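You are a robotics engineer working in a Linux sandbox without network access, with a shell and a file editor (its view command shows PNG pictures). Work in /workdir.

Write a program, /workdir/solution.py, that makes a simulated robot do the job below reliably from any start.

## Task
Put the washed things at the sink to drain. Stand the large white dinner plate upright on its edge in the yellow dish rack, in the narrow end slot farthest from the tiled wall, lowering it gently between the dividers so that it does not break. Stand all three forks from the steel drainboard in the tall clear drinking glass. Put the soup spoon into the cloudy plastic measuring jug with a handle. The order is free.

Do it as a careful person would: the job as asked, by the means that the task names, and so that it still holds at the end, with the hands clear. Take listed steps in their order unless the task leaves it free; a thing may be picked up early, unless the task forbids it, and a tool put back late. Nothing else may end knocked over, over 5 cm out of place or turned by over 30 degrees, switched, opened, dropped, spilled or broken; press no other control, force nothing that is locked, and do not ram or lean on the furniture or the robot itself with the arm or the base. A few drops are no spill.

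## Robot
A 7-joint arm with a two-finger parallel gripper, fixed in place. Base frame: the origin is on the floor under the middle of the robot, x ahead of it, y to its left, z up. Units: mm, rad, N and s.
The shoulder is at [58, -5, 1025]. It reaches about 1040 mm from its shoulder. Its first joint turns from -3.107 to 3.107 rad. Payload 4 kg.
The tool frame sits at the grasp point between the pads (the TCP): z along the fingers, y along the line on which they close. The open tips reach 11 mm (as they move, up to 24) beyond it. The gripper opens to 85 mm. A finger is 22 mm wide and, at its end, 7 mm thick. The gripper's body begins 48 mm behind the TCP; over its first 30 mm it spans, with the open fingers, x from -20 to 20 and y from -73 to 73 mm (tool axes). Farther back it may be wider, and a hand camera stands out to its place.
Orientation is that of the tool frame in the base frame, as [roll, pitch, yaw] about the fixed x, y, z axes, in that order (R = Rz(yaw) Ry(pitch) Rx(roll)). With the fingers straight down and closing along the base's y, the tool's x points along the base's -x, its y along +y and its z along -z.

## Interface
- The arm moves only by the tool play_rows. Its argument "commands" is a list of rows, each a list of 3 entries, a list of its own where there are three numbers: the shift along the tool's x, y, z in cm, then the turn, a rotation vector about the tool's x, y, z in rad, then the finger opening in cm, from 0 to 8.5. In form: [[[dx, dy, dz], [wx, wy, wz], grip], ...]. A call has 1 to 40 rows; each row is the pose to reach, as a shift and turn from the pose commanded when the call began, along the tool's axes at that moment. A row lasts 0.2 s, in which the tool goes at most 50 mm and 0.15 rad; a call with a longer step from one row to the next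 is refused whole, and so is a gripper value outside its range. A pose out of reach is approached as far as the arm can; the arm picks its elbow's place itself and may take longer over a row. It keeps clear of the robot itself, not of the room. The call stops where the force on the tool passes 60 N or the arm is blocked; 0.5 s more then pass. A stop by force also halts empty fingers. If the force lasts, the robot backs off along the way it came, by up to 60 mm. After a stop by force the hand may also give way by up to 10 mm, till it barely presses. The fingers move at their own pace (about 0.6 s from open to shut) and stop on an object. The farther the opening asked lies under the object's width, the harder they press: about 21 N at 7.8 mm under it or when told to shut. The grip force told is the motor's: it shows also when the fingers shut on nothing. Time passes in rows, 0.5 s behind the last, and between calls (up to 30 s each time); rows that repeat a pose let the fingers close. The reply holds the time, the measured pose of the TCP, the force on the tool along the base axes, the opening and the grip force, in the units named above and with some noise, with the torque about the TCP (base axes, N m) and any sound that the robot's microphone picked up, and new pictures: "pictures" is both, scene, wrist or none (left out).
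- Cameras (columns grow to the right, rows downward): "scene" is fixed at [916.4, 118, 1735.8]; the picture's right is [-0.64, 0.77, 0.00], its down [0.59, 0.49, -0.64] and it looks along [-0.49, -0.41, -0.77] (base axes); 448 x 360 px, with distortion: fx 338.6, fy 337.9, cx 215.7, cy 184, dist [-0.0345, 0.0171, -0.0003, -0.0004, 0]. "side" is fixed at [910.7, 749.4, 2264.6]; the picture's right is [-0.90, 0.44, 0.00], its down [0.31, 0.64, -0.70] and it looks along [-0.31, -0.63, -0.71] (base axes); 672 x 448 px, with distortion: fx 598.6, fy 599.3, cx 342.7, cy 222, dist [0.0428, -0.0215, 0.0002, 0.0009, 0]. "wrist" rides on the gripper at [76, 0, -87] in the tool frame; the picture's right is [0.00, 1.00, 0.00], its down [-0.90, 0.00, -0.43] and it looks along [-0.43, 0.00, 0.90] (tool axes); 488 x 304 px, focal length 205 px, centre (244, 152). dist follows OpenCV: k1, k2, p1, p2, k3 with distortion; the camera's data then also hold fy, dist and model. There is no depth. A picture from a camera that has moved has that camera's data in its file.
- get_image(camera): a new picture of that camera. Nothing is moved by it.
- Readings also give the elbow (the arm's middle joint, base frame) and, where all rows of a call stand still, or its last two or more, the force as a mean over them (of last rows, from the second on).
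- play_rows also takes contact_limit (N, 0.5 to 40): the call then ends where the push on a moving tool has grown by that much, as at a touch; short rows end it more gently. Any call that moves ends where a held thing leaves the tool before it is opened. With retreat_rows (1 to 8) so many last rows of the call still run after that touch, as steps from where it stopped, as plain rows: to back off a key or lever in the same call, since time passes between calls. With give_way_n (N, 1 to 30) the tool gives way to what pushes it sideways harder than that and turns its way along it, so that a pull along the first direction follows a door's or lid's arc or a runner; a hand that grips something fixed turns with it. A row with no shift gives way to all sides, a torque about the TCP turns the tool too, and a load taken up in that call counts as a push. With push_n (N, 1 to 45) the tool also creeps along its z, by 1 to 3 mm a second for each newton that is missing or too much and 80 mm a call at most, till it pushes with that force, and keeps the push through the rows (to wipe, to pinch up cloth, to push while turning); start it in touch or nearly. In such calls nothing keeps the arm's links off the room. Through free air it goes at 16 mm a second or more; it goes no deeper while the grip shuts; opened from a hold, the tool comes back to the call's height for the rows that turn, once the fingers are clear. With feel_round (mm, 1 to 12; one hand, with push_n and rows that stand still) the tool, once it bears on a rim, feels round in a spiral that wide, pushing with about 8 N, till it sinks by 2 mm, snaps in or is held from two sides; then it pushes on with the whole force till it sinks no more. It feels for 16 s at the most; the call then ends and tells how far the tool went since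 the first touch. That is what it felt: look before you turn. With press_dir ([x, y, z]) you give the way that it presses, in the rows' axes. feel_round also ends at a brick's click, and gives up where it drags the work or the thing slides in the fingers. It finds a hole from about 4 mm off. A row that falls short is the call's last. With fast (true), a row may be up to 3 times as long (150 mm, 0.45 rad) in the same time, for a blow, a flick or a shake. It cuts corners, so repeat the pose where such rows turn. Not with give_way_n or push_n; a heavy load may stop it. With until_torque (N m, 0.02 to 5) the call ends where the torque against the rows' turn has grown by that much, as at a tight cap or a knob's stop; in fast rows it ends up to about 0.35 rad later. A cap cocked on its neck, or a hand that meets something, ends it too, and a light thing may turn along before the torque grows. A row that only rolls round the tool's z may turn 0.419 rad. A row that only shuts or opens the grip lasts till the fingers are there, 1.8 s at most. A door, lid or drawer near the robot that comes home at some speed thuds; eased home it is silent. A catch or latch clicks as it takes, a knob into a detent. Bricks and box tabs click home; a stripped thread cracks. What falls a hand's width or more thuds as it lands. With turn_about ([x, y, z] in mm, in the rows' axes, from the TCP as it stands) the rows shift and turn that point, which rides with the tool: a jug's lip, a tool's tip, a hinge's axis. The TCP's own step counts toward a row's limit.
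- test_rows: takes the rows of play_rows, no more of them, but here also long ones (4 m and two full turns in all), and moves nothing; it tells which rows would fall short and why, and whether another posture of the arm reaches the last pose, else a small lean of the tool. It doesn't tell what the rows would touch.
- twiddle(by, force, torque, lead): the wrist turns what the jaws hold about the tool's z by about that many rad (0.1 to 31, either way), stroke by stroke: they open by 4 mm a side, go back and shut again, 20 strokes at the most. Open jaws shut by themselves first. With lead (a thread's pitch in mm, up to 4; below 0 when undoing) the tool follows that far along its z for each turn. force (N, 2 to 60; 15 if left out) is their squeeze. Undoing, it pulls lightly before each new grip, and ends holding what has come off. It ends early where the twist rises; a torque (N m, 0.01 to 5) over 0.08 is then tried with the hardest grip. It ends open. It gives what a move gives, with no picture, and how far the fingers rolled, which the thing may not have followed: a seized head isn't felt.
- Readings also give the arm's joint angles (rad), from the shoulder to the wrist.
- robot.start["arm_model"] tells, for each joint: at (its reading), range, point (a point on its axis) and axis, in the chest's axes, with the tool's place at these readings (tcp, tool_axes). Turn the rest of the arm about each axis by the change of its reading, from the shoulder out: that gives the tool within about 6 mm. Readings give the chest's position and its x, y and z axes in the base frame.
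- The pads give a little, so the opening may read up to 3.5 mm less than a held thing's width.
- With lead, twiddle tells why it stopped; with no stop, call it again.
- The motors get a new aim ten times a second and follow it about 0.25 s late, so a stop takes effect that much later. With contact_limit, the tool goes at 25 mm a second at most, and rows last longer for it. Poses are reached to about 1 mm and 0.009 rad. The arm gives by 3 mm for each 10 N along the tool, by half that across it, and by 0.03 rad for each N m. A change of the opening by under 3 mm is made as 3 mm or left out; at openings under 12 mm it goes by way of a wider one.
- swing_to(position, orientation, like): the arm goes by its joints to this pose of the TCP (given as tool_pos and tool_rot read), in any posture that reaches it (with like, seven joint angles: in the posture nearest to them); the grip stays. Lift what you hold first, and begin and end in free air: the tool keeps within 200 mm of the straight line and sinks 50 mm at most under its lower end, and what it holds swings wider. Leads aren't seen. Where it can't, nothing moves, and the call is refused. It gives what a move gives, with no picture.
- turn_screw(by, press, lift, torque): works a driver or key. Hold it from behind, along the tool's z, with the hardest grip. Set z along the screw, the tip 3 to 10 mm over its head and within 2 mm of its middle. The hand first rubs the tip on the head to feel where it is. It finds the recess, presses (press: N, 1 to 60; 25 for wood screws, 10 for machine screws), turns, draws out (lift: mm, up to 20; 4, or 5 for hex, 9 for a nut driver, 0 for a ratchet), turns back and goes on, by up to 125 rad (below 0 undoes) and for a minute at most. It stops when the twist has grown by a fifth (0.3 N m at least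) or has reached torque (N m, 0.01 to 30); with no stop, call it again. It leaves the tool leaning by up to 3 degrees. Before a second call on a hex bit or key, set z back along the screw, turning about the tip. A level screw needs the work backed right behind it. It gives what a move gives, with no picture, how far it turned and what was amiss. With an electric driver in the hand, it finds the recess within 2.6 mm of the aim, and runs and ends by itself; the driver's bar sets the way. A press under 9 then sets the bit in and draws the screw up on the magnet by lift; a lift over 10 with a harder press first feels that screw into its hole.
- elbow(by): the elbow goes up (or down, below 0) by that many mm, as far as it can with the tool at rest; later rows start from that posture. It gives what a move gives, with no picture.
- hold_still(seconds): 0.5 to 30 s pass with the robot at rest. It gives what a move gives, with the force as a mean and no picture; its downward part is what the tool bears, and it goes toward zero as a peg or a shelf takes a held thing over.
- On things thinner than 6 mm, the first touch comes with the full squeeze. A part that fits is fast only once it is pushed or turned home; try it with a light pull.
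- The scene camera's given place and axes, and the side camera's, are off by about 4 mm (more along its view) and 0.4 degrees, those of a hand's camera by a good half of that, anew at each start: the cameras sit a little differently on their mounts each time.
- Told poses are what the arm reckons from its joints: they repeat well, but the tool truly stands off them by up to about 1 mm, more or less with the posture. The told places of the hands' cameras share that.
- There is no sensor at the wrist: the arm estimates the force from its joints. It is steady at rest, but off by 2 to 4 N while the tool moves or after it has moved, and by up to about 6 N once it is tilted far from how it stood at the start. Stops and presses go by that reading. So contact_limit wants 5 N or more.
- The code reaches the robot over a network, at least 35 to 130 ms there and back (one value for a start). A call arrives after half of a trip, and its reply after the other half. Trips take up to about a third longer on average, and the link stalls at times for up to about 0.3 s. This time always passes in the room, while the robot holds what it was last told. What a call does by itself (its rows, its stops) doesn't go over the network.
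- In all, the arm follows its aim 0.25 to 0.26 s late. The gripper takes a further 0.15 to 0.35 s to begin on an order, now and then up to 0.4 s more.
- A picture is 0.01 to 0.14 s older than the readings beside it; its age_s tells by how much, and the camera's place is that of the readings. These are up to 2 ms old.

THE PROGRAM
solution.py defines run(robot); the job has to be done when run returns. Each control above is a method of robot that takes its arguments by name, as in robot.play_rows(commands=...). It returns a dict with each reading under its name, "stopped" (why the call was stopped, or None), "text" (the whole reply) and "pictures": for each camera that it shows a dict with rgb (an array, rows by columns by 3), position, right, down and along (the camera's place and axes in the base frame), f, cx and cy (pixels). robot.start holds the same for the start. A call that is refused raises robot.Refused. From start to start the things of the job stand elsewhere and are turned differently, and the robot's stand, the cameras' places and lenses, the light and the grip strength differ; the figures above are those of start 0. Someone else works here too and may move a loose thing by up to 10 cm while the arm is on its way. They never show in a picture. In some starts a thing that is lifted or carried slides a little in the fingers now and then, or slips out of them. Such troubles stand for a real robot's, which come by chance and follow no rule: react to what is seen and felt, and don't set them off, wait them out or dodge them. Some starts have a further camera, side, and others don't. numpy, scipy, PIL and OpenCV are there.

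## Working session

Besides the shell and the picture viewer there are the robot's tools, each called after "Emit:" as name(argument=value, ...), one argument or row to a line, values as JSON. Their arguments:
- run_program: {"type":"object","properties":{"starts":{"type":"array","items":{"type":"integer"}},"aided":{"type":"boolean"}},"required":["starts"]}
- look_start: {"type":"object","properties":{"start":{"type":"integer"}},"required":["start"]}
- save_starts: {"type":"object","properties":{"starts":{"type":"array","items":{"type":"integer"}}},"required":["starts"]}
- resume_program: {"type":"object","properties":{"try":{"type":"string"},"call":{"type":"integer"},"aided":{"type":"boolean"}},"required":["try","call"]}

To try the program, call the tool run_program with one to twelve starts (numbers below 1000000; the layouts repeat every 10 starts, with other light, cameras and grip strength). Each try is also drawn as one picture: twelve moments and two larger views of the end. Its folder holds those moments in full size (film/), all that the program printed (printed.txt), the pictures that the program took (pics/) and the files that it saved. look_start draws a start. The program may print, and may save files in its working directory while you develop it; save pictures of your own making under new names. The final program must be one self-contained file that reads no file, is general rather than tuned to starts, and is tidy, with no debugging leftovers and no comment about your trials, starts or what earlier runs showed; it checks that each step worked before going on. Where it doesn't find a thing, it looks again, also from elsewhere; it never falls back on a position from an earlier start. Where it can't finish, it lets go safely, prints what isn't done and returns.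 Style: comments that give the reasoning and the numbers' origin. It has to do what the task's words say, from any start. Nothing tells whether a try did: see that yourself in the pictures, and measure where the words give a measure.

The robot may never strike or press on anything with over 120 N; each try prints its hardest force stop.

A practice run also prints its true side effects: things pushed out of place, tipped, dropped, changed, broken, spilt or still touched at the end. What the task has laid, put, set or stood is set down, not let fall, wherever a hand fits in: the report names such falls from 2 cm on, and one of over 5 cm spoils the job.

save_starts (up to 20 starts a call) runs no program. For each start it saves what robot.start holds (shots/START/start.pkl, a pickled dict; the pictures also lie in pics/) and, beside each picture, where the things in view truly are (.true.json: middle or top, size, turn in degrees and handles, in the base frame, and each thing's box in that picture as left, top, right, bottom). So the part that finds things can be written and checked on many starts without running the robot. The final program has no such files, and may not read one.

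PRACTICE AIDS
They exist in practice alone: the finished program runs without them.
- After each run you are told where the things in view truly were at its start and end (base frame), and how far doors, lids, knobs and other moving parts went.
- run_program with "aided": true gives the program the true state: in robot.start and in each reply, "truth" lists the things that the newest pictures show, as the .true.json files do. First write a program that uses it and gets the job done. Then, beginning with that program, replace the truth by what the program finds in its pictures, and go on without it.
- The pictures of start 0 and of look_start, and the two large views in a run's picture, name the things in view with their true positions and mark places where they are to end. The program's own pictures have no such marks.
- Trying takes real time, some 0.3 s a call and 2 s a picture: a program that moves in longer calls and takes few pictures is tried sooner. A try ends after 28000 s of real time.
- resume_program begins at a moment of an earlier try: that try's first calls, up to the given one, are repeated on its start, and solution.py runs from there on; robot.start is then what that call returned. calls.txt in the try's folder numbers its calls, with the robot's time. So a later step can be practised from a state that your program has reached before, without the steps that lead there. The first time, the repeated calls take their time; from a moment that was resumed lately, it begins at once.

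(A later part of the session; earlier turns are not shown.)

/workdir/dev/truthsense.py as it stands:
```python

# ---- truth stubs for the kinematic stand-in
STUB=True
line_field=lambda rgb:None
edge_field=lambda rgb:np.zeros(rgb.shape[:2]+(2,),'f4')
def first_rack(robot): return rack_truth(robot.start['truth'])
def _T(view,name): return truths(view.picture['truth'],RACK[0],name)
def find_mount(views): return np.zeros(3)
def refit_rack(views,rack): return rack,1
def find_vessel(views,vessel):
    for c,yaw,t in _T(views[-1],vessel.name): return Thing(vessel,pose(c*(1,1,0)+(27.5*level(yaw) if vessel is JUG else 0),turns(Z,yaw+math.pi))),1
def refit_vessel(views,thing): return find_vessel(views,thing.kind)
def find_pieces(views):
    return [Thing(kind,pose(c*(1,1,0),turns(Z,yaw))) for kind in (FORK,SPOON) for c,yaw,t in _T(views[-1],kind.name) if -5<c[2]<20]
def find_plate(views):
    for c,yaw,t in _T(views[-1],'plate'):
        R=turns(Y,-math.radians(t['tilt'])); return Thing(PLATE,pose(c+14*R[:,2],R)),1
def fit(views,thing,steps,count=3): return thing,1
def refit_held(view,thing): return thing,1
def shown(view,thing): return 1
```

```bash
cd /workdir && ls && wc -l src/*.py && cat build.sh
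```

```text
build.sh
dev
layouts.py
mont.py
old
pics
runs
shots
solution.py
src
start0
t.py
t2.py
viz
   97 src/00_head.py
   92 src/10_sizes.py
  244 src/20_plan.py
  111 src/30_arm.py
  138 src/40_view.py
  132 src/50_fit.py
  168 src/60_find.py
  143 src/70_ways.py
  646 src/80_job.py
 1771 total
#!/bin/bash
# truth: truth stubs + logging; logged: real perception + logging; final: the program itself
cd /workdir
case $1 in
truth) cat src/*.py dev/aid.py dev/truthsense.py > solution.py;;
logged) cat src/*.py dev/aid.py > solution.py;;
final) cat src/*.py > solution.py;;
esac
cat src/*.py > dev/prog.py
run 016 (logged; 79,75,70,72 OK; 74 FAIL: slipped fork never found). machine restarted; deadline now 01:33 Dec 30
016_74: slipped fork rests ON ITS SIDE (tilt 131) = stable pose; plan: free-roll fit when a piece is missing + topple by press/drag at head; penalise lifts that leave the board. dev/exp2.py = drop pieces rolled
```

```bash
cd /workdir && cat src/00_head.py src/10_sizes.py src/20_plan.py
```

```text
"""Put the washed things at the sink to drain.

The forks go into the glass and the spoon into the jug, heads down; then the
plate is stood in the rack's end slot. The plate comes last because, once
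upright, it would be in the arm's way to the glass.

Everything is reckoned in the rack's frame, in mm: the origin lies on the
counter under the rack's middle, x runs along the counter toward the
drainboard, y toward the tiled wall and z up. The rack, the things and their
seat in the fingers are found in pictures. Only sizes are given: those of the
things, the hand and the fittings round the rack, all measured in pictures.
"""
import copy
import itertools
import math
from collections import namedtuple

import cv2
import numpy as np
from scipy import ndimage, optimize
from scipy.spatial.transform import Rotation as Rot

X, Y, Z = np.eye(3)


class Trouble(Exception):
    """A step has not worked; the text says why."""


# --------------------------------------------------------------------------
# Geometry
# --------------------------------------------------------------------------

def unit(v):
    v = np.asarray(v, float)
    return v / np.linalg.norm(v, axis=-1, keepdims=True)


def level(angle):
    """The horizontal unit vector with this heading."""
    angle = np.asarray(angle, float)
    return np.stack([np.cos(angle), np.sin(angle), 0 * angle], -1)


def turns(axis, angle):
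    """Rotation matrices about one unit axis, one for each angle."""
    k = np.cross(np.eye(3), axis)
    angle = np.asarray(angle, float)[..., None, None]
    return np.eye(3) + np.sin(angle) * k + (1 - np.cos(angle)) * (k @ k)


def pose(origin=(0, 0, 0), turn=np.eye(3)):
    """4 x 4 poses from origins and rotation matrices (either may be a stack)."""
    origin, turn = np.asarray(origin, float), np.asarray(turn, float)
    out = np.zeros(np.broadcast_shapes(origin.shape[:-1], turn.shape[:-2]) + (4, 4))
    out[..., :3, :3], out[..., :3, 3], out[..., 3, 3] = turn, origin, 1
    return out


def axes(z, x):
    """The rotation with this z axis and with its x axis as near to x as can be."""
    z = unit(z)
    y = unit(np.cross(z, x))
    return np.stack([np.cross(y, z), y, np.broadcast_to(z, y.shape)], -1)


def place(where, points):
    """Points given in a pose's own frame, in the outer frame."""
    return np.asarray(points, float) @ np.swapaxes(where[..., :3, :3], -1, -2) + where[..., None, :3, 3]


def carried(where, balls):
    """A thing's spheres (x, y, z, radius) in the frame in which where is given."""
    return np.column_stack([place(where, balls[:, :3]), balls[:, 3]])


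def shifted(where, shift):
    return pose(shift) @ where


def between(first, last, count):
    """Poses on the straight way from first to last, without the first."""
    share = np.arange(1, count + 1)[:, None] / count
    turn = Rot.from_matrix(first[:3, :3].T @ last[:3, :3]).as_rotvec()
    return pose(first[:3, 3] + share * (last[:3, 3] - first[:3, 3]),
                first[:3, :3] @ Rot.from_rotvec(share * turn).as_matrix())


def apart(first, last):
    """Distance and angle between two poses."""
    return (np.linalg.norm(last[:3, 3] - first[:3, 3]),
            Rot.from_matrix(first[:3, :3].T @ last[:3, :3]).magnitude())


inverse = np.linalg.inv


# --------------------------------------------------------------------------
# Sizes
# --------------------------------------------------------------------------

COUNTER = 850       # its height over the floor

# The rack: a square crate with two rows of hoops as dividers.
RACK_HALF, RACK_WALL, RACK_TOP, RACK_FLOOR = 227.5, 10, 100, 11
HOOP_X, HOOP_PITCH, HOOP_THICK, HOOP_TOP = (47, 157), 52, 8, 79
HOOP_Y = HOOP_PITCH * np.arange(-3.5, 4)
SLOT_BACK = HOOP_Y[1] - HOOP_THICK / 2      # the face of the hoop behind the end slot

# The drainboard, from the rack to the dishwasher and from its lip to the splashback.
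BOARD_X, BOARD_Y = (RACK_HALF, 685), (-248, 315)

# The plate's own frame: the middle of its rim's upper edge, z out of the dish.
PLATE_RADIUS, PLATE_DEPTH, PLATE_FOOT = 125, 28, 76
RIM_SLOPE = math.radians(28)
PLATE = namedtuple("Plate", "name")("plate")

Vessel = namedtuple("Vessel", "name foot mouth height floor")
GLASS = Vessel("glass", 23, 30, 150, 11)
JUG = Vessel("jug", 38, 45, 131, 7)
JUG_HANDLE = [(48, 0, 110), (78, 0, 111), (91, 0, 95), (88, 0, 52), (76, 0, 40), (44, 0, 40)]   # 12 mm thick

# Cutlery as it lies, in its own frame: x toward the head, z up from the board.
# Each station gives x, half the width and the height of the upper face.
Cutlery = namedtuple("Cutlery", "name stations vessel")
FORK = Cutlery("fork", np.array([(-98.5, 3, 2), (-92.5, 9.3, 2.7), (1, 3.5, 14.7), (22, 4.2, 9.5),
                                 (37, 12, 3.4), (50, 12.5, 2.8), (70, 12, 2.5), (98.5, 10.8, 7.5)]), GLASS)
SPOON = Cutlery("spoon", np.array([(-96, 3, 2), (-89, 9.3, 3.3), (6, 3.3, 14.7), (29, 4.5, 9.5),
                                   (39, 14, 8.5), (58, 20, 8.5), (82, 16, 10), (96.5, 4, 11)]), JUG)

# A piece that has slipped out may land face down. It then rests on its neck and its
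# tip, with the handle 2 degrees up.
CUTLERY = [FORK, SPOON] + [
    Cutlery("upturned " + name, stations @ [(1, 0, -0.035), (0, 1, 0), (0, 0, -1)] + 17 * Z, vessel)
    for name, stations, vessel in (FORK, SPOON)]

WANTED = {GLASS: 3, JUG: 1}     # how many pieces belong in each vessel

Thing = namedtuple("Thing", "kind where")


def profile(kind, x):
    """Half width and height of a piece of cutlery at x."""
    return tuple(np.interp(x, kind.stations[:, 0], kind.stations[:, k]) for k in (1, 2))


def cutlery_balls(kind):
    """Spheres (x, y, z, radius) that cover a piece of cutlery."""
    x = np.linspace(kind.stations[0, 0] + 6, kind.stations[-1, 0] - 6, 12)
    half, top = profile(kind, x)
    return np.column_stack([x, 0 * x, top - 1, np.maximum(half, 7)])


def vessel_balls(vessel):
    """Spheres that cover a vessel's body."""
    return np.array([(0, 0, z, vessel.mouth + 4) for z in np.linspace(15, vessel.height - 15, 5)])


def plate_balls():
    """Spheres that cover the plate's rim and foot."""
    ring = level(np.arange(24) * math.pi / 12)
    return np.vstack([np.column_stack([(PLATE_RADIUS - 4) * ring - 4 * Z, np.full(24, 5)]),
                      np.column_stack([PLATE_FOOT * ring[::2] - (PLATE_DEPTH - 5) * Z, np.full(12, 5)])])


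def finger_tip(gap):
    """How far the tips reach past the TCP. The fingers swing on links of 57 mm,
    which gives the told 11 mm when open and 24 mm when shut."""
    return 24 + 57.15 * (math.sqrt(1 - (gap / 114.3 - 0.103) ** 2) - 0.9947)


PAD_BALLS, FINGER_BALLS = 12, 32


def hand_balls(gap):
    """Spheres that cover the hand, in the tool's frame; those of the pads come first."""
    tip = finger_tip(gap)
    sides = list(itertools.product((-1, 1), (-1, 1)))
    balls = [(7 * a, b * (gap / 2 + 3.5), tip - back, 4.5) for a, b in sides for back in (4.5, 16, 28)]
    heel, knuckle = np.array([gap / 2 + 20, tip - 46]), np.array([55 + min(gap, 30) / 4, -65 - 0.27 * gap])
    for y, z in [(gap / 2 + 8, tip - 42), heel, (heel + knuckle) / 2, knuckle, (20, -62)]:
        balls += [(8 * a, b * y, z, 10) for a, b in sides]
    balls += [(0, side * 22, z, radius) for side in (-1, 1) for z, radius in ((-68, 22), (-92, 26))]
    balls += [(0, 0, z, 42) for z in range(-125, -300, -35)]
    balls += [(-44, 0, -102, 25), (56, 0, -113, 14), (84, 0, -100, 26)]     # plug box, strut, camera
    balls += [(60, y, -152, 23) for y in (-26, 0, 26)]                      # the arm's vision module
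    return np.array(balls, float)


# --------------------------------------------------------------------------
# Kinematics and obstacles
# --------------------------------------------------------------------------

class Chain:
    """The arm's kinematics from the told arm model, for many postures at once."""

    def __init__(self, start, from_base):
        model = start["arm_model"]
        chest = from_base @ pose(start["chest position"], np.transpose(start["chest axes"]))
        self.low, self.high = np.array(model["range"]).T
        self.points = place(chest, model["point"] + [model["tcp"]])
        self.axes = unit(model["axis"] @ chest[:3, :3].T)
        tool = Rot.from_matrix(chest[:3, :3] @ np.transpose(model["tool_axes"])).as_matrix()
        # From here on the model is that of the arm with all joints at zero, straight up.
        self.points, links = self.links(-np.array(model["at"]))
        self.axes = np.einsum("jab,jb->ja", links, self.axes)
        self.tool = links[6] @ tool

    def links(self, q):
        """The joints' points (and the TCP), and how each link is turned."""
        turn, links = np.eye(3), []
        points = [np.broadcast_to(self.points[0], q.shape[:-1] + (3,))]
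        for j in range(q.shape[-1]):
            turn = turn @ turns(self.axes[j], q[..., j])
            links.append(turn)
            points.append(points[-1] + turn @ (self.points[j + 1] - self.points[j]))
        return np.stack(points, -2), np.stack(links, -3)

    def pose(self, q):
        points, links = self.links(q)
        return pose(points[..., 7, :], links[..., 6, :, :] @ self.tool)

    def solve(self, tool, swivel, branch):
        """Postures for tool poses, with the third joint at swivel and the sixth of
        the sign branch. Also how far each stays from the joints' ends (below 0: none)."""
        turn = tool[..., :3, :3] @ self.tool.T
        wrist = tool[..., :3, 3] + turn @ (self.points[5] - self.points[7])
        ahead = np.cross(self.axes[1], self.axes[0])
        reach = (wrist - self.points[1]) @ axes(self.axes[0], ahead)
        upper, fore = (np.linalg.norm(self.points[j + 2] - self.points[j]) for j in (1, 3))
        # A first guess as if the joints' axes met; Newton's steps take up their offsets.
        q = np.zeros(np.broadcast_shapes(reach.shape[:-1], np.shape(swivel), np.shape(branch)) + (5,))
        q[..., 2] = swivel
        q[..., 3] = np.arccos(np.clip(((reach ** 2).sum(-1) - upper ** 2 - fore ** 2) / (2 * upper * fore),
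                                      -0.95, 0.98))
        out, up = fore * np.sin(q[..., 3]), upper + fore * np.cos(q[..., 3])
        out, aside = out * np.cos(q[..., 2]), -out * np.sin(q[..., 2])
        q[..., 1] = np.arccos(np.clip(reach[..., 2] / np.hypot(up, out), -1, 1)) - np.arctan2(out, up)
        q[..., 0] = (np.arctan2(reach[..., 1], reach[..., 0])
                     - np.arctan2(aside, up * np.sin(q[..., 1]) + out * np.cos(q[..., 1])))
        for _ in range(4):
            points, links = self.links(q)
            rates = np.stack([np.cross(links[..., j, :, :] @ self.axes[j], points[..., 5, :] - points[..., j, :])
                              for j in (0, 1, 3)], -2)
            step = np.linalg.solve(rates @ np.swapaxes(rates, -1, -2) + 10 * np.eye(3),
                                   rates @ (wrist - points[..., 5, :])[..., None])
            q[..., [0, 1, 3]] += np.clip(step[..., 0], -0.3, 0.3)
        # The three wrist joints are the z-y-z Euler angles of the turn that remains.
        points, links = self.links(q)
        basis = axes(self.axes[4], np.cross(self.axes[5], self.axes[4]))
        m = basis.T @ np.swapaxes(links[..., 3, :, :], -1, -2) @ turn @ basis
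        hand = [np.arctan2(branch * m[..., 1, 2], branch * m[..., 0, 2]),
                branch * np.arccos(np.clip(m[..., 2, 2], -1, 1)),
                np.sign(self.axes[6] @ self.axes[4]) * np.arctan2(branch * m[..., 2, 1], -branch * m[..., 2, 0])]
        q = np.concatenate([q[..., :4], np.stack(hand, -1)], -1)
        spare = np.minimum(q - self.low, self.high - q).min(-1)
        return q, np.where(np.linalg.norm(points[..., 5, :] - wrist, axis=-1) < 1.5, spare, -1.0)


# An obstacle is a function that gives points' distances from it.

def box(x, y, z):
    low, high = np.array([x, y, z], float).T

    def distance(points):
        out = np.abs(points - (low + high) / 2) - (high - low) / 2
        return np.linalg.norm(np.maximum(out, 0), axis=-1) + np.minimum(out.max(-1), 0)
    return distance


def rod(first, last, radius):
    first, span = np.asarray(first, float), np.subtract(last, first)

    def distance(points):
        off = points - first
        share = np.clip((off * span).sum(-1) / (span * span).sum(-1), 0, 1)
        return np.linalg.norm(off - share[..., None] * span, axis=-1) - radius
    return distance


def drum(where, radius, low, high):
    """A cylinder about a pose's z axis."""
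    def distance(points):
        own = (points - where[:3, 3]) @ where[:3, :3]
        out = np.hypot(own[..., 0], own[..., 1]) - radius
        over = np.maximum(own[..., 2] - high, low - own[..., 2])
        return np.hypot(np.maximum(out, 0), np.maximum(over, 0)) + np.minimum(np.maximum(out, over), 0)
    return distance


def hoops(points):
    """The obstacle that the rack's dividers make, each taken as a solid slab."""
    y = points[..., 1]
    nearest = np.clip(np.round((y - HOOP_Y[0]) / HOOP_PITCH), 0, len(HOOP_Y) - 1) * HOOP_PITCH + HOOP_Y[0]
    own = np.stack([np.abs(points[..., 0]), y - nearest, points[..., 2]], -1)
    return box(HOOP_X, (-HOOP_THICK / 2, HOOP_THICK / 2), (0, HOOP_TOP))(own)


def moved(distance, where):
    """An obstacle that is given in the frame of a pose."""
    return lambda points: distance((points - where[:3, 3]) @ where[:3, :3])


def fittings(rack=np.eye(4)):
    """The rack at this pose, and what stands fixed round it."""
    inner = RACK_HALF - RACK_WALL
    whole, high = (-RACK_HALF, RACK_HALF), (0, RACK_TOP)
    sides = (-RACK_HALF, -inner), (inner, RACK_HALF)
    walls = [box(whole, side, high) for side in sides] + [box(side, whole, high) for side in sides]
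    bar = [(660, 290, 525), (660, 282, 350), (660, -393, 118), (1200, -393, 118)]
    spray = [(0, 0, 1000), (-6, -40, 790), (-147, 187, 517), (-140, 180, 330)]
    return {
        "counter": [box((-1500, BOARD_X[1]), (BOARD_Y[0] - 5, 400), (-850, 0))],
        "wall": [box((-1500, 1500), (BOARD_Y[1], 900), (-850, 2000))],
        "dishwasher": [box((BOARD_X[1], 1400), (-330, 400), (-850, 580))]
        + [rod(a, b, 14) for a, b in zip(bar, bar[1:])],
        "tap": [rod(a, b, 45) for a, b in zip(spray, spray[1:])] + [box((-450, -90), (130, 400), (0, 330))],
        "rack": [moved(part, rack) for part in walls + [hoops]],
    }


def travel(first, last):
    """The cost of a swing between two postures."""
    return 0.5 * np.linalg.norm(last - first, axis=-1)


class Planner:
    """Finds postures and ways that keep the arm, the hand and its load off the obstacles."""

    # Elbow up or swung up to 90 degrees aside, each with both ways to bend the wrist.
    SWIVEL, BRANCH = (grid.ravel() for grid in np.meshgrid(np.linspace(-1.6, 1.6, 9), (1, -1)))

    LEAN_BACK = -0.22       # swings are refused where the second joint leans back by 0.3 rad

    # Loose things may be moved unseen, so swings keep above the tallest of them.
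    LOOSE = staticmethod(box((-RACK_HALF, BOARD_X[1]), BOARD_Y, (0, GLASS.height - 10)))

    def __init__(self, chain):
        self.chain = chain
        self.obstacles = fittings()
        self.random = np.random.default_rng(0)

    def room(self, points, radii, skip=()):
        """The least distance of each set of spheres from the obstacles."""
        least = np.full(points.shape[:-2], np.inf)
        for name, parts in self.obstacles.items():
            if name not in skip:
                for distance in parts:
                    least = np.minimum(least, (distance(points) - radii).min(-1))
        return least

    def hand_room(self, tool, balls, skip=()):
        return self.room(place(tool, balls[:, :3]), balls[:, 3], skip)

    def swing_room(self, tool, balls):
        points = place(tool, balls[:, :3])
        return np.minimum(self.room(points, balls[:, 3]), (self.LOOSE(points) - balls[:, 3]).min(-1))

    def arm_room(self, q, balls):
        """The room that the arm's links have, and that the hand has from them."""
        points, links = self.chain.links(q)
        base, shoulder, elbow, wrist = (points[..., j, None, :] for j in (0, 1, 3, 5))
        share = np.linspace(0, 1, 6)[:, None]
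        spots = np.concatenate([shoulder + share[2:] * (elbow - shoulder), elbow + share[1:] * (wrist - elbow)], -2)
        # The links are 45 mm in radius and the joints 55; the arm sets its elbow up
        # to 30 mm off the place asked for.
        radii = np.array([65, 70, 78, 85, 72, 64, 58, 54, 55])
        hand = place(pose(points[..., 7, :], links[..., 6, :, :] @ self.chain.tool), balls[:, :3])
        own = np.minimum(rod(base - 200 * Z, shoulder, 65)(hand), rod(shoulder, elbow, 65)(hand))
        return np.minimum(self.room(spots, radii), (own - balls[:, 3]).min(-1))

    def postures(self, tools, balls):
        """Postures in which the arm can follow ways of the tool by rows.

        tools holds some ways of equally many poses each. Returns, for each posture
        found, the way's number, the joint angles along it and a cost for awkwardness."""
        q, spare = self.chain.solve(tools[:, None], self.SWIVEL[:, None], self.BRANCH[:, None])
        spare = spare.min(-1)
        bend = np.abs(q[..., 5]).min(-1)
        # A straight wrist or elbow makes joints race, and so does a jump between two poses.
        fine = ((spare > 0.06) & (bend > 0.25) & (q[..., 3].min(-1) > 0.35) & (q[..., 1].min(-1) > self.LEAN_BACK)
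                & (np.abs(np.diff(q, axis=2)).max((2, 3), initial=0) < 0.7))
        way, q, spare, bend = np.nonzero(fine)[0], q[fine], spare[fine], bend[fine]
        room = self.arm_room(q, balls).min(-1)
        cost = (0.6 * np.abs(q[:, 0, 2]) + 6 * np.maximum(0.3 - spare, 0) + 3 * np.maximum(0.6 - bend, 0)
                + np.maximum(40 - room, 0) / 20)
        return way[room > 10], q[room > 10], cost[room > 10]

    def sieve(self, tools, opening, skip=()):
        """The numbers of those ways near the board that the arm can follow, with room for all
        of the hand but its pads. It spares most of them a closer check."""
        balls = hand_balls(opening)
        free = np.nonzero(self.hand_room(tools, balls[PAD_BALLS:], skip).min(1) > 4)[0]
        return np.unique(free[self.postures(tools[free], balls)[0]])

    def route(self, first, last, balls, allowed=None):
        """Postures to swing through from first to last: straight if that is free, else
        by way of one or two postures drawn at random. allowed may rule out tool poses."""
        def room(q):
            tool = self.chain.pose(q)
            least = np.minimum(self.swing_room(tool, balls), self.arm_room(q, balls))
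            return least if allowed is None else np.where(allowed(tool), least, -1)

        ends = room(np.array([first, last]))

        def free(a, b):
            q = np.linspace(a, b, 2 + int(np.abs(b - a).max() / 0.03))
            # 25 mm of room is wanted, but an end may be tighter, and so may the way near it.
            wanted = np.minimum(25, np.minimum(ends[0] - 2 + 40 * np.abs(q - first).max(1),
                                               ends[1] - 2 + 40 * np.abs(q - last).max(1)))
            return all((room(q[part]) >= wanted[part]).all() for part in (slice(2, None, 5), slice(None)))

        if free(first, last):
            return [last]
        for spread in (0.25, 0.5, 0.9):
            via = (first + self.random.uniform(0, 1, (500, 1)) * (last - first)
                   + spread * self.random.normal(size=(500, 7)) * (0.6, 0.6, 0.6, 0.8, 1, 1, 1))
            via = np.clip(via, self.chain.low + 0.1, self.chain.high - 0.1)
            via = via[(room(via) > 30) & (via[:, 1] > self.LEAN_BACK) & (via[:, 3] > 0.3)]
            via = via[np.argsort(np.linalg.norm(via - first, axis=1) + np.linalg.norm(via - last, axis=1))][:50]
            heads, tails = [], []
            for q in via:
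                head, tail = free(first, q), free(q, last)
                if head and tail:
                    return [q, last]
                heads += [q] * head
                tails += [q] * tail
            for a, b in itertools.product(heads[:8], tails[:8]):
                if free(a, b):
                    return [a, b, last]
        return None
```

```bash
cd /workdir && cat src/30_arm.py src/40_view.py src/50_fit.py
```

```text
# --------------------------------------------------------------------------
# Moving the robot
# --------------------------------------------------------------------------

class Arm:
    """The robot's controls and readings in the rack's frame."""

    def __init__(self, robot, rack):
        self.robot = robot
        self.reply = robot.hold_still(seconds=0.5)
        self.opening = min(85, self.gap)
        self.mount = np.zeros(3)            # how far the hand camera sits off its told place
        self.load = np.zeros((0, 4))        # spheres that cover what is held, in the tool's frame
        self.to_base = rack
        self.planner = Planner(Chain(robot.start, inverse(rack)))
        self.aim = self.tool

    def reframe(self, rack):
        """Go over to a better known frame of the rack."""
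        self.aim = inverse(rack) @ self.to_base @ self.aim
        self.to_base = rack
        self.planner.chain = Chain(self.robot.start, inverse(rack))

    @property
    def tool(self):
        turn = Rot.from_euler("xyz", self.reply["tool_rot"]).as_matrix()
        return inverse(self.to_base) @ pose(self.reply["tool_pos"], turn)

    @property
    def joints(self):
        return np.array(self.reply["joint angles"])

    @property
    def gap(self):
        return self.reply["finger_gap"]

    @property
    def force(self):
        return self.reply.get("mean force", self.reply["contact_force"]) @ self.to_base[:3, :3]

    @property
    def balls(self):
        return np.vstack([hand_balls(self.gap), self.load])

    def play(self, poses, **options):
        """One row for each pose. Returns whether the tool has come to the last one."""
        for k in range(0, len(poses), 40):
            steps = inverse(self.aim) @ poses[k:k + 40]
            rows = [[(step[:3, 3] / 10).tolist(), Rot.from_matrix(step[:3, :3]).as_rotvec().tolist(),
                     float(self.opening) / 10] for step in steps]
            self.reply = self.robot.play_rows(commands=rows, **options)
            self.aim = poses[k + len(rows) - 1]
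            off, askew = apart(self.aim, self.tool)
            if self.reply["stopped"] or "out of reach" in self.reply["text"] or off > 12 or askew > 0.1:
                self.aim = self.tool
                return False
        return True

    def line(self, *goals, step=20, rest=1, **options):
        """Go straight through the goals by so many mm a row (and 0.005 rad for each mm)."""
        poses = [self.aim[None]]
        for goal in goals:
            far, angle = apart(poses[-1][-1], goal)
            poses.append(between(poses[-1][-1], goal, max(1, math.ceil(max(far, angle / 0.005) / step))))
        return self.play(np.concatenate(poses[1:] + [goals[-1][None]] * rest), **options)

    def grip(self, opening):
        self.opening = opening
        self.play(self.aim[None])

    def swing(self, q, allowed=None):
        """Go to a posture by the joints, round the obstacles. Returns whether that worked."""
        chain = self.planner.chain
        route = self.planner.route(self.joints, q, self.balls, allowed)
        for goal in route or ():
            # Short swings keep the arm's own way close to the one that was checked.
            count = 1 + int(np.abs(goal - self.joints).max() / 0.9)
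            for posture in np.linspace(self.joints, goal, count + 1)[1:]:
                tool = chain.pose(posture)
                base = self.to_base @ tool
                try:
                    self.reply = self.robot.swing_to(
                        position=base[:3, 3].tolist(), like=posture.tolist(),
                        orientation=Rot.from_matrix(base[:3, :3]).as_euler("xyz").tolist())
                except self.robot.Refused:
                    return False
                if self.reply["stopped"] or apart(tool, self.tool)[0] > 12:
                    self.aim = self.tool
                    return False
                self.aim = tool
        return route is not None

    def reach(self, ways, costs=0.0, allowed=None, onward=None):
        """Swing to the beginning of the handiest of these ways of the tool, with an eye
        to the posture that comes after. Returns the way's number, or None."""
        free = self.planner.swing_room(ways[:, 0], self.balls) > 15
        free = np.nonzero(free if allowed is None else free & allowed(ways[:, 0]))[0]
        way, q, cost = self.planner.postures(ways[free], self.balls)
        cost = cost + np.broadcast_to(costs, len(ways))[free[way]] + travel(self.joints, q[:, 0])
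        if onward is not None:
            cost = cost + travel(q[:, -1], onward)
        for k in np.argsort(cost)[:6]:
            if self.swing(q[k, 0], allowed):
                return free[way[k]]
        return None

    def view(self, picture, gap):
        return View(picture, gap, self.mount).within(self.to_base)

    def look(self):
        return self.view(self.robot.get_image(camera="wrist")["pictures"]["wrist"], self.gap)
# --------------------------------------------------------------------------
# Pictures
# --------------------------------------------------------------------------

CAMERA = pose((76, 0, -87), axes((-0.43, 0, 0.9), Y))       # the hand camera in the tool's frame


def blur(image, sigma):
    return cv2.GaussianBlur(image, (0, 0), sigma)


def sample(image, pixels):
    """An image's values between its pixels; zero outside it."""
    flat = np.asarray(pixels, np.float32).reshape(-1, 2)
    rows = np.zeros((len(flat) // 1024 + 1, 1024, 2), np.float32)
    rows.reshape(-1, 2)[:len(flat)] = flat
    values = cv2.remap(image, rows, None, cv2.INTER_LINEAR).reshape((-1,) + image.shape[2:])
    return values[:len(flat)].reshape(pixels.shape[:-1] + image.shape[2:])


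def edge_field(rgb):
    """For each pixel, how clear an edge it lies on and which way that runs.

    Steel and glass show now brighter and now darker than their ground, so the field
    holds the gradient with its angle doubled: a step either way and a thin line all
    count alike. It is scaled by the gradients nearby and by the grain, so that a faint
    edge on a smooth ground counts nearly as much as a strong one."""
    image = blur(np.sqrt(rgb + 4), 0.6)
    across, down = (cv2.Scharr(image, -1, *order) for order in ((1, 0), (0, 1)))
    parts = np.stack([across ** 2 - down ** 2, 2 * across * down, across ** 2 + down ** 2], -1).sum(2)
    parts = blur(parts, 0.7)
    grain = np.percentile(parts[..., 2], 25)
    return 1.4 * parts[..., :2] / (parts[..., 2] + blur(parts[..., 2], 3) + 2 * grain + 1e-3)[..., None]


SLANTS = 16


def line_field(rgb):
    """For each of SLANTS directions and each pixel, how clear a faint line or step runs there.

    The glass's outline is often weaker than the grain. Filters drawn out along the line
    (4 pixels by 0.65) bring it out; a strong edge counts no more than a faint, sure one."""
    image = np.sqrt(rgb + 4).mean(2)
    y, x = np.mgrid[-12:13, -12:13]
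    energies = []
    for cos, sin, _ in level(np.arange(SLANTS) * math.pi / SLANTS):
        along, across = (x * cos + y * sin) / 4, (y * cos - x * sin) / 0.65
        bell = np.exp(-(along ** 2 + across ** 2) / 2)
        kernels = across * bell, (across ** 2 - np.average(across ** 2, weights=bell)) * bell
        energies.append(sum(cv2.filter2D(image, -1, kernel / np.linalg.norm(kernel)) ** 2 for kernel in kernels))
    field = np.array(energies)
    field /= field + 4 * np.median(field[:, ::3, ::3]) + 1e-6
    return 1.5 * (field - blur(field.mean(0), 4))


class View:
    """A picture with its camera's pose. For the hand camera, gap is the fingers' opening
    and mount the shift, in the tool's frame, from its told to its true place."""

    def __init__(self, picture, gap=None, mount=np.zeros(3)):
        self.picture, self.gap = picture, gap
        self.rgb = picture["rgb"].astype(np.float32)
        self.focal = np.array([picture["f"], picture.get("fy", picture["f"])])
        # Pixel k spans k to k + 1 in the told model, so its middle is half a pixel on.
        self.centre = np.array([picture["cx"], picture["cy"]]) - 0.5
        self.dist = picture.get("dist")
        self.camera = pose(picture["position"], axes(picture["along"], picture["right"]))
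        self.tool = self.camera @ inverse(CAMERA)
        self.camera = shifted(self.camera, self.tool[:3, :3] @ mount)
        self.edges, self.lines = edge_field(self.rgb), line_field(self.rgb)
        self.clear = np.zeros(self.rgb.shape[:2], np.float32)       # 1 where nothing known hides the view
        self.clear[2:-2, 2:-2] = 1
        if gap is not None:
            self.clear[-10:] = 0        # the palm
            for part, side in itertools.product(np.split(hand_balls(gap)[:FINGER_BALLS], [PAD_BALLS]), (-1, 1)):
                self.hide(carried(self.tool, part[side * part[:, 1] > 0]))

    def within(self, frame):
        """The same view with its poses given in another frame."""
        view = copy.copy(self)
        view.camera, view.tool = inverse(frame) @ self.camera, inverse(frame) @ self.tool
        view.clear = self.clear.copy()
        return view

    def without(self, *things):
        """The same view with all ruled out that these things (each as spheres) cover."""
        view = self.within(np.eye(4))
        for balls in things:
            view.hide(balls)
        return view

    @property
    def eye(self):
        return self.camera[:3, 3]

    @property
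    def yellow(self):
        """The rack's colour has next to no blue in it, in any light."""
        red, green, blue = np.moveaxis(blur(self.rgb, 0.7), -1, 0)
        return (np.minimum(red, green) > 1.8 * blue + 10).astype(np.float32)

    def point(self, pixels, height):
        """Where pixels' rays meet a level plane."""
        rays = np.insert((pixels - self.centre) / self.focal, 2, 1, -1) @ self.camera[:3, :3].T
        return self.eye + rays * (height - self.eye[2]) / rays[..., 2:]

    def pixels(self, points):
        own = (points - self.eye) @ self.camera[:3, :3]
        flat = own[..., :2] / np.maximum(own[..., 2:], 1e-3)
        if self.dist is not None:
            square = np.minimum((flat ** 2).sum(-1, keepdims=True), 2)
            flat = flat * (1 + square * (self.dist[0] + square * self.dist[1]))
        return np.clip(flat * self.focal + self.centre, -1e4, 1e4)

    def hide(self, balls):
        """Rule out the hull of these spheres."""
        around = level(np.arange(12) * math.pi / 6)
        rings = [ball[:3] + ball[3] * around @ axes(ball[:3] - self.eye, self.camera[:3, 0]).T
                 for ball in balls if (ball[:3] - self.eye) @ self.camera[:3, 2] > 2 * ball[3]]
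        if rings:
            cv2.fillConvexPoly(self.clear, cv2.convexHull(np.round(self.pixels(np.vstack(rings))).astype(np.int32)), 0)

    def evidence(self, points, tangents, faint=False):
        """For points of an outline: how well an edge runs along it there, from -1 to 1
        (0 where it is hidden), and whether it is in view."""
        pixels = self.pixels(points)
        dx, dy = np.moveaxis(self.pixels(points + tangents) - pixels, -1, 0)
        clear = sample(self.clear, pixels)
        if faint:
            height, width = self.clear.shape
            pixels[..., 1] += np.round(np.arctan2(dy, dx) * SLANTS / math.pi) % SLANTS * height
            return sample(self.lines.reshape(-1, width), pixels) * clear, clear
        edges = sample(self.edges, pixels)
        match = (edges[..., 0] * (dy ** 2 - dx ** 2) - edges[..., 1] * 2 * dx * dy) / (dx ** 2 + dy ** 2 + 1e-9)
        return match * clear, clear


# --------------------------------------------------------------------------
# Outlines, and fitting them to pictures
# --------------------------------------------------------------------------

def strokes(lines, step):
    """Points along polylines and the direction at each, as an array (2, points, 3). Even a
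    short piece gets three points, since it is such ends that fix a long thing's place."""
    found = []
    for line in lines:
        line = np.asarray(line, float)
        for first, last in zip(line, line[1:]):
            count = max(3, round(np.linalg.norm(last - first) / step))
            found += [(first + (k + 0.5) / count * (last - first), unit(last - first)) for k in range(count)]
    return np.swapaxes(found, 0, 1)


def circle(radius, z, count):
    out = level(np.arange(count) * 2 * math.pi / count)
    return np.array([radius * out + z * Z, np.cross(Z, out)])


def cutlery_outline(kind):
    side = kind.stations
    lines = [np.vstack([side[::-1] * (1, -1, 1), side])]
    if "fork" in kind.name:     # the inner tines, and the roots of the three slots
        lines += [[(x, y, profile(kind, x)[1]) for x in (52, 72, 97)] for y in (-3.4, 3.4)]
        lines += [[(50, y + side, profile(kind, 50)[1]) for side in (-2, 2)] for y in (-6.8, 0, 6.8)]
    else:
        lines += [[side[-1], side[-1] * (1, -1, 1)]]
    return strokes(lines, 7)


RIM_POINTS = 180


def rack_outline():
    """The upper edges of the walls (RIM_POINTS) and of the hoops."""
    square = np.array([(1, 1), (-1, 1), (-1, -1), (1, -1), (1, 1)])
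    lines = [np.column_stack([half * square, np.full(5, RACK_TOP)]) for half in (RACK_HALF, RACK_HALF - RACK_WALL)]
    lines += [[(side * x, y + face, HOOP_TOP) for x in HOOP_X]
              for side in (-1, 1) for y in HOOP_Y for face in (-HOOP_THICK / 2, HOOP_THICK / 2)]
    return strokes(lines, 20)


def rigid(outline):
    """A shape is a function that gives the outline at some poses as seen from an eye."""
    return lambda wheres, eye: (place(wheres, outline[0]), outline[1] @ np.swapaxes(wheres[..., :3, :3], -1, -2))


def vessel_shape(vessel):
    """What shows best of a clear vessel: the near sides of its rim and its foot, and the
    two lines at which its wall turns away from the eye."""
    arcs = [(vessel.mouth - 1, vessel.height - 0.7, np.linspace(-2.2, 2.2, 24)),
            (vessel.foot, 3, np.linspace(-1.6, 1.6, 10))]
    share = np.linspace(0.06, 0.92, 14)[:, None]

    def shape(wheres, eye):
        foot = wheres[..., None, :3, 3]
        off = eye - foot
        facing = np.arctan2(off[..., 1], off[..., 0])
        points, tangents = [], []
        for radius, z, angles in arcs:
            points.append(foot + radius * level(facing + angles) + z * Z)
            tangents.append(level(facing + angles + math.pi / 2))
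        wide = vessel.foot + (vessel.mouth - vessel.foot) * off[..., 2] / vessel.height
        half = np.arccos(np.minimum(wide / np.hypot(off[..., 0], off[..., 1]), 1))
        for out in (level(facing - half), level(facing + half)):
            rise = (vessel.mouth - 0.5 - vessel.foot) * out + vessel.height * Z
            points.append(foot + vessel.foot * out + share * rise)
            tangents.append(np.broadcast_to(unit(rise), points[-1].shape))
        return np.concatenate(points, -2), np.concatenate(tangents, -2), vessel is GLASS
    return shape


def handle_shape(wheres, eye):
    """Both sides of the jug's round handle."""
    points, tangents = rigid(strokes([JUG_HANDLE], 8))(wheres, eye)
    out = 6 * unit(np.cross(tangents, points - eye))
    return np.concatenate([points + out, points - out], -2), np.concatenate([tangents, tangents], -2)


def plate_shape(wheres, eye):
    """The outline of the bead in which the plate's rim ends."""
    points, tangents = rigid(circle(PLATE_RADIUS - 2, -4.7, 72))(wheres, eye)
    out = unit(np.cross(tangents, points - eye))
    out *= np.sign((out * (points - points.mean(-2, keepdims=True))).sum(-1, keepdims=True))
    return points + 1.7 * out, tangents


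SHAPES = {"glass": vessel_shape(GLASS), "jug": vessel_shape(JUG),
          "plate": plate_shape, "rack": rigid(rack_outline()),
          **{kind.name: rigid(cutlery_outline(kind)) for kind in CUTLERY}}


def support(views, shape, wheres):
    """How much of a shape's outline the views show as edges, at each of some poses: about
    0.7 for a plain thing and 0 by chance. What is hardly in view can score only little."""
    total, seen = 0, 0
    for view in views:
        match, clear = view.evidence(*shape(wheres, view.eye))
        total, seen = total + match.mean(-1), seen + clear.mean(-1)
    return total / (seen + 0.25)


def shown(view, thing):
    """The share of a thing's outline that is in view."""
    return view.evidence(*SHAPES[thing.kind.name](thing.where, view.eye))[1].mean()


def nudges(steps, count):
    """Small moves on a grid: steps holds one for each of x, y, z and the turns about them."""
    ticks = [np.linspace(-1, 1, count) * (count // 2) * step if step else [0] for step in steps]
    grid = np.array(list(itertools.product(*ticks)), float)
    return pose(grid[:, :3], Rot.from_rotvec(grid[:, 3:]).as_matrix())


def climb(score, where, steps, count=3):
    """The best pose near where, and its score: first from a grid of count steps along each
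    of the pose's own axes, then by ever smaller steps."""
    for share in (1, 0.6, 0.6, 0.35, 0.35, 0.2, 0.1):
        tries = where @ nudges(share * np.array(steps), count)
        scores = score(tries)
        where, count = tries[np.argmax(scores)], 3
    return where, scores.max()


def fit(views, thing, steps, count=3):
    """A thing at its best fitting pose nearby, and the support for that."""
    where, score = climb(lambda wheres: support(views, SHAPES[thing.kind.name], wheres), thing.where, steps, count)
    return Thing(thing.kind, where), score
```

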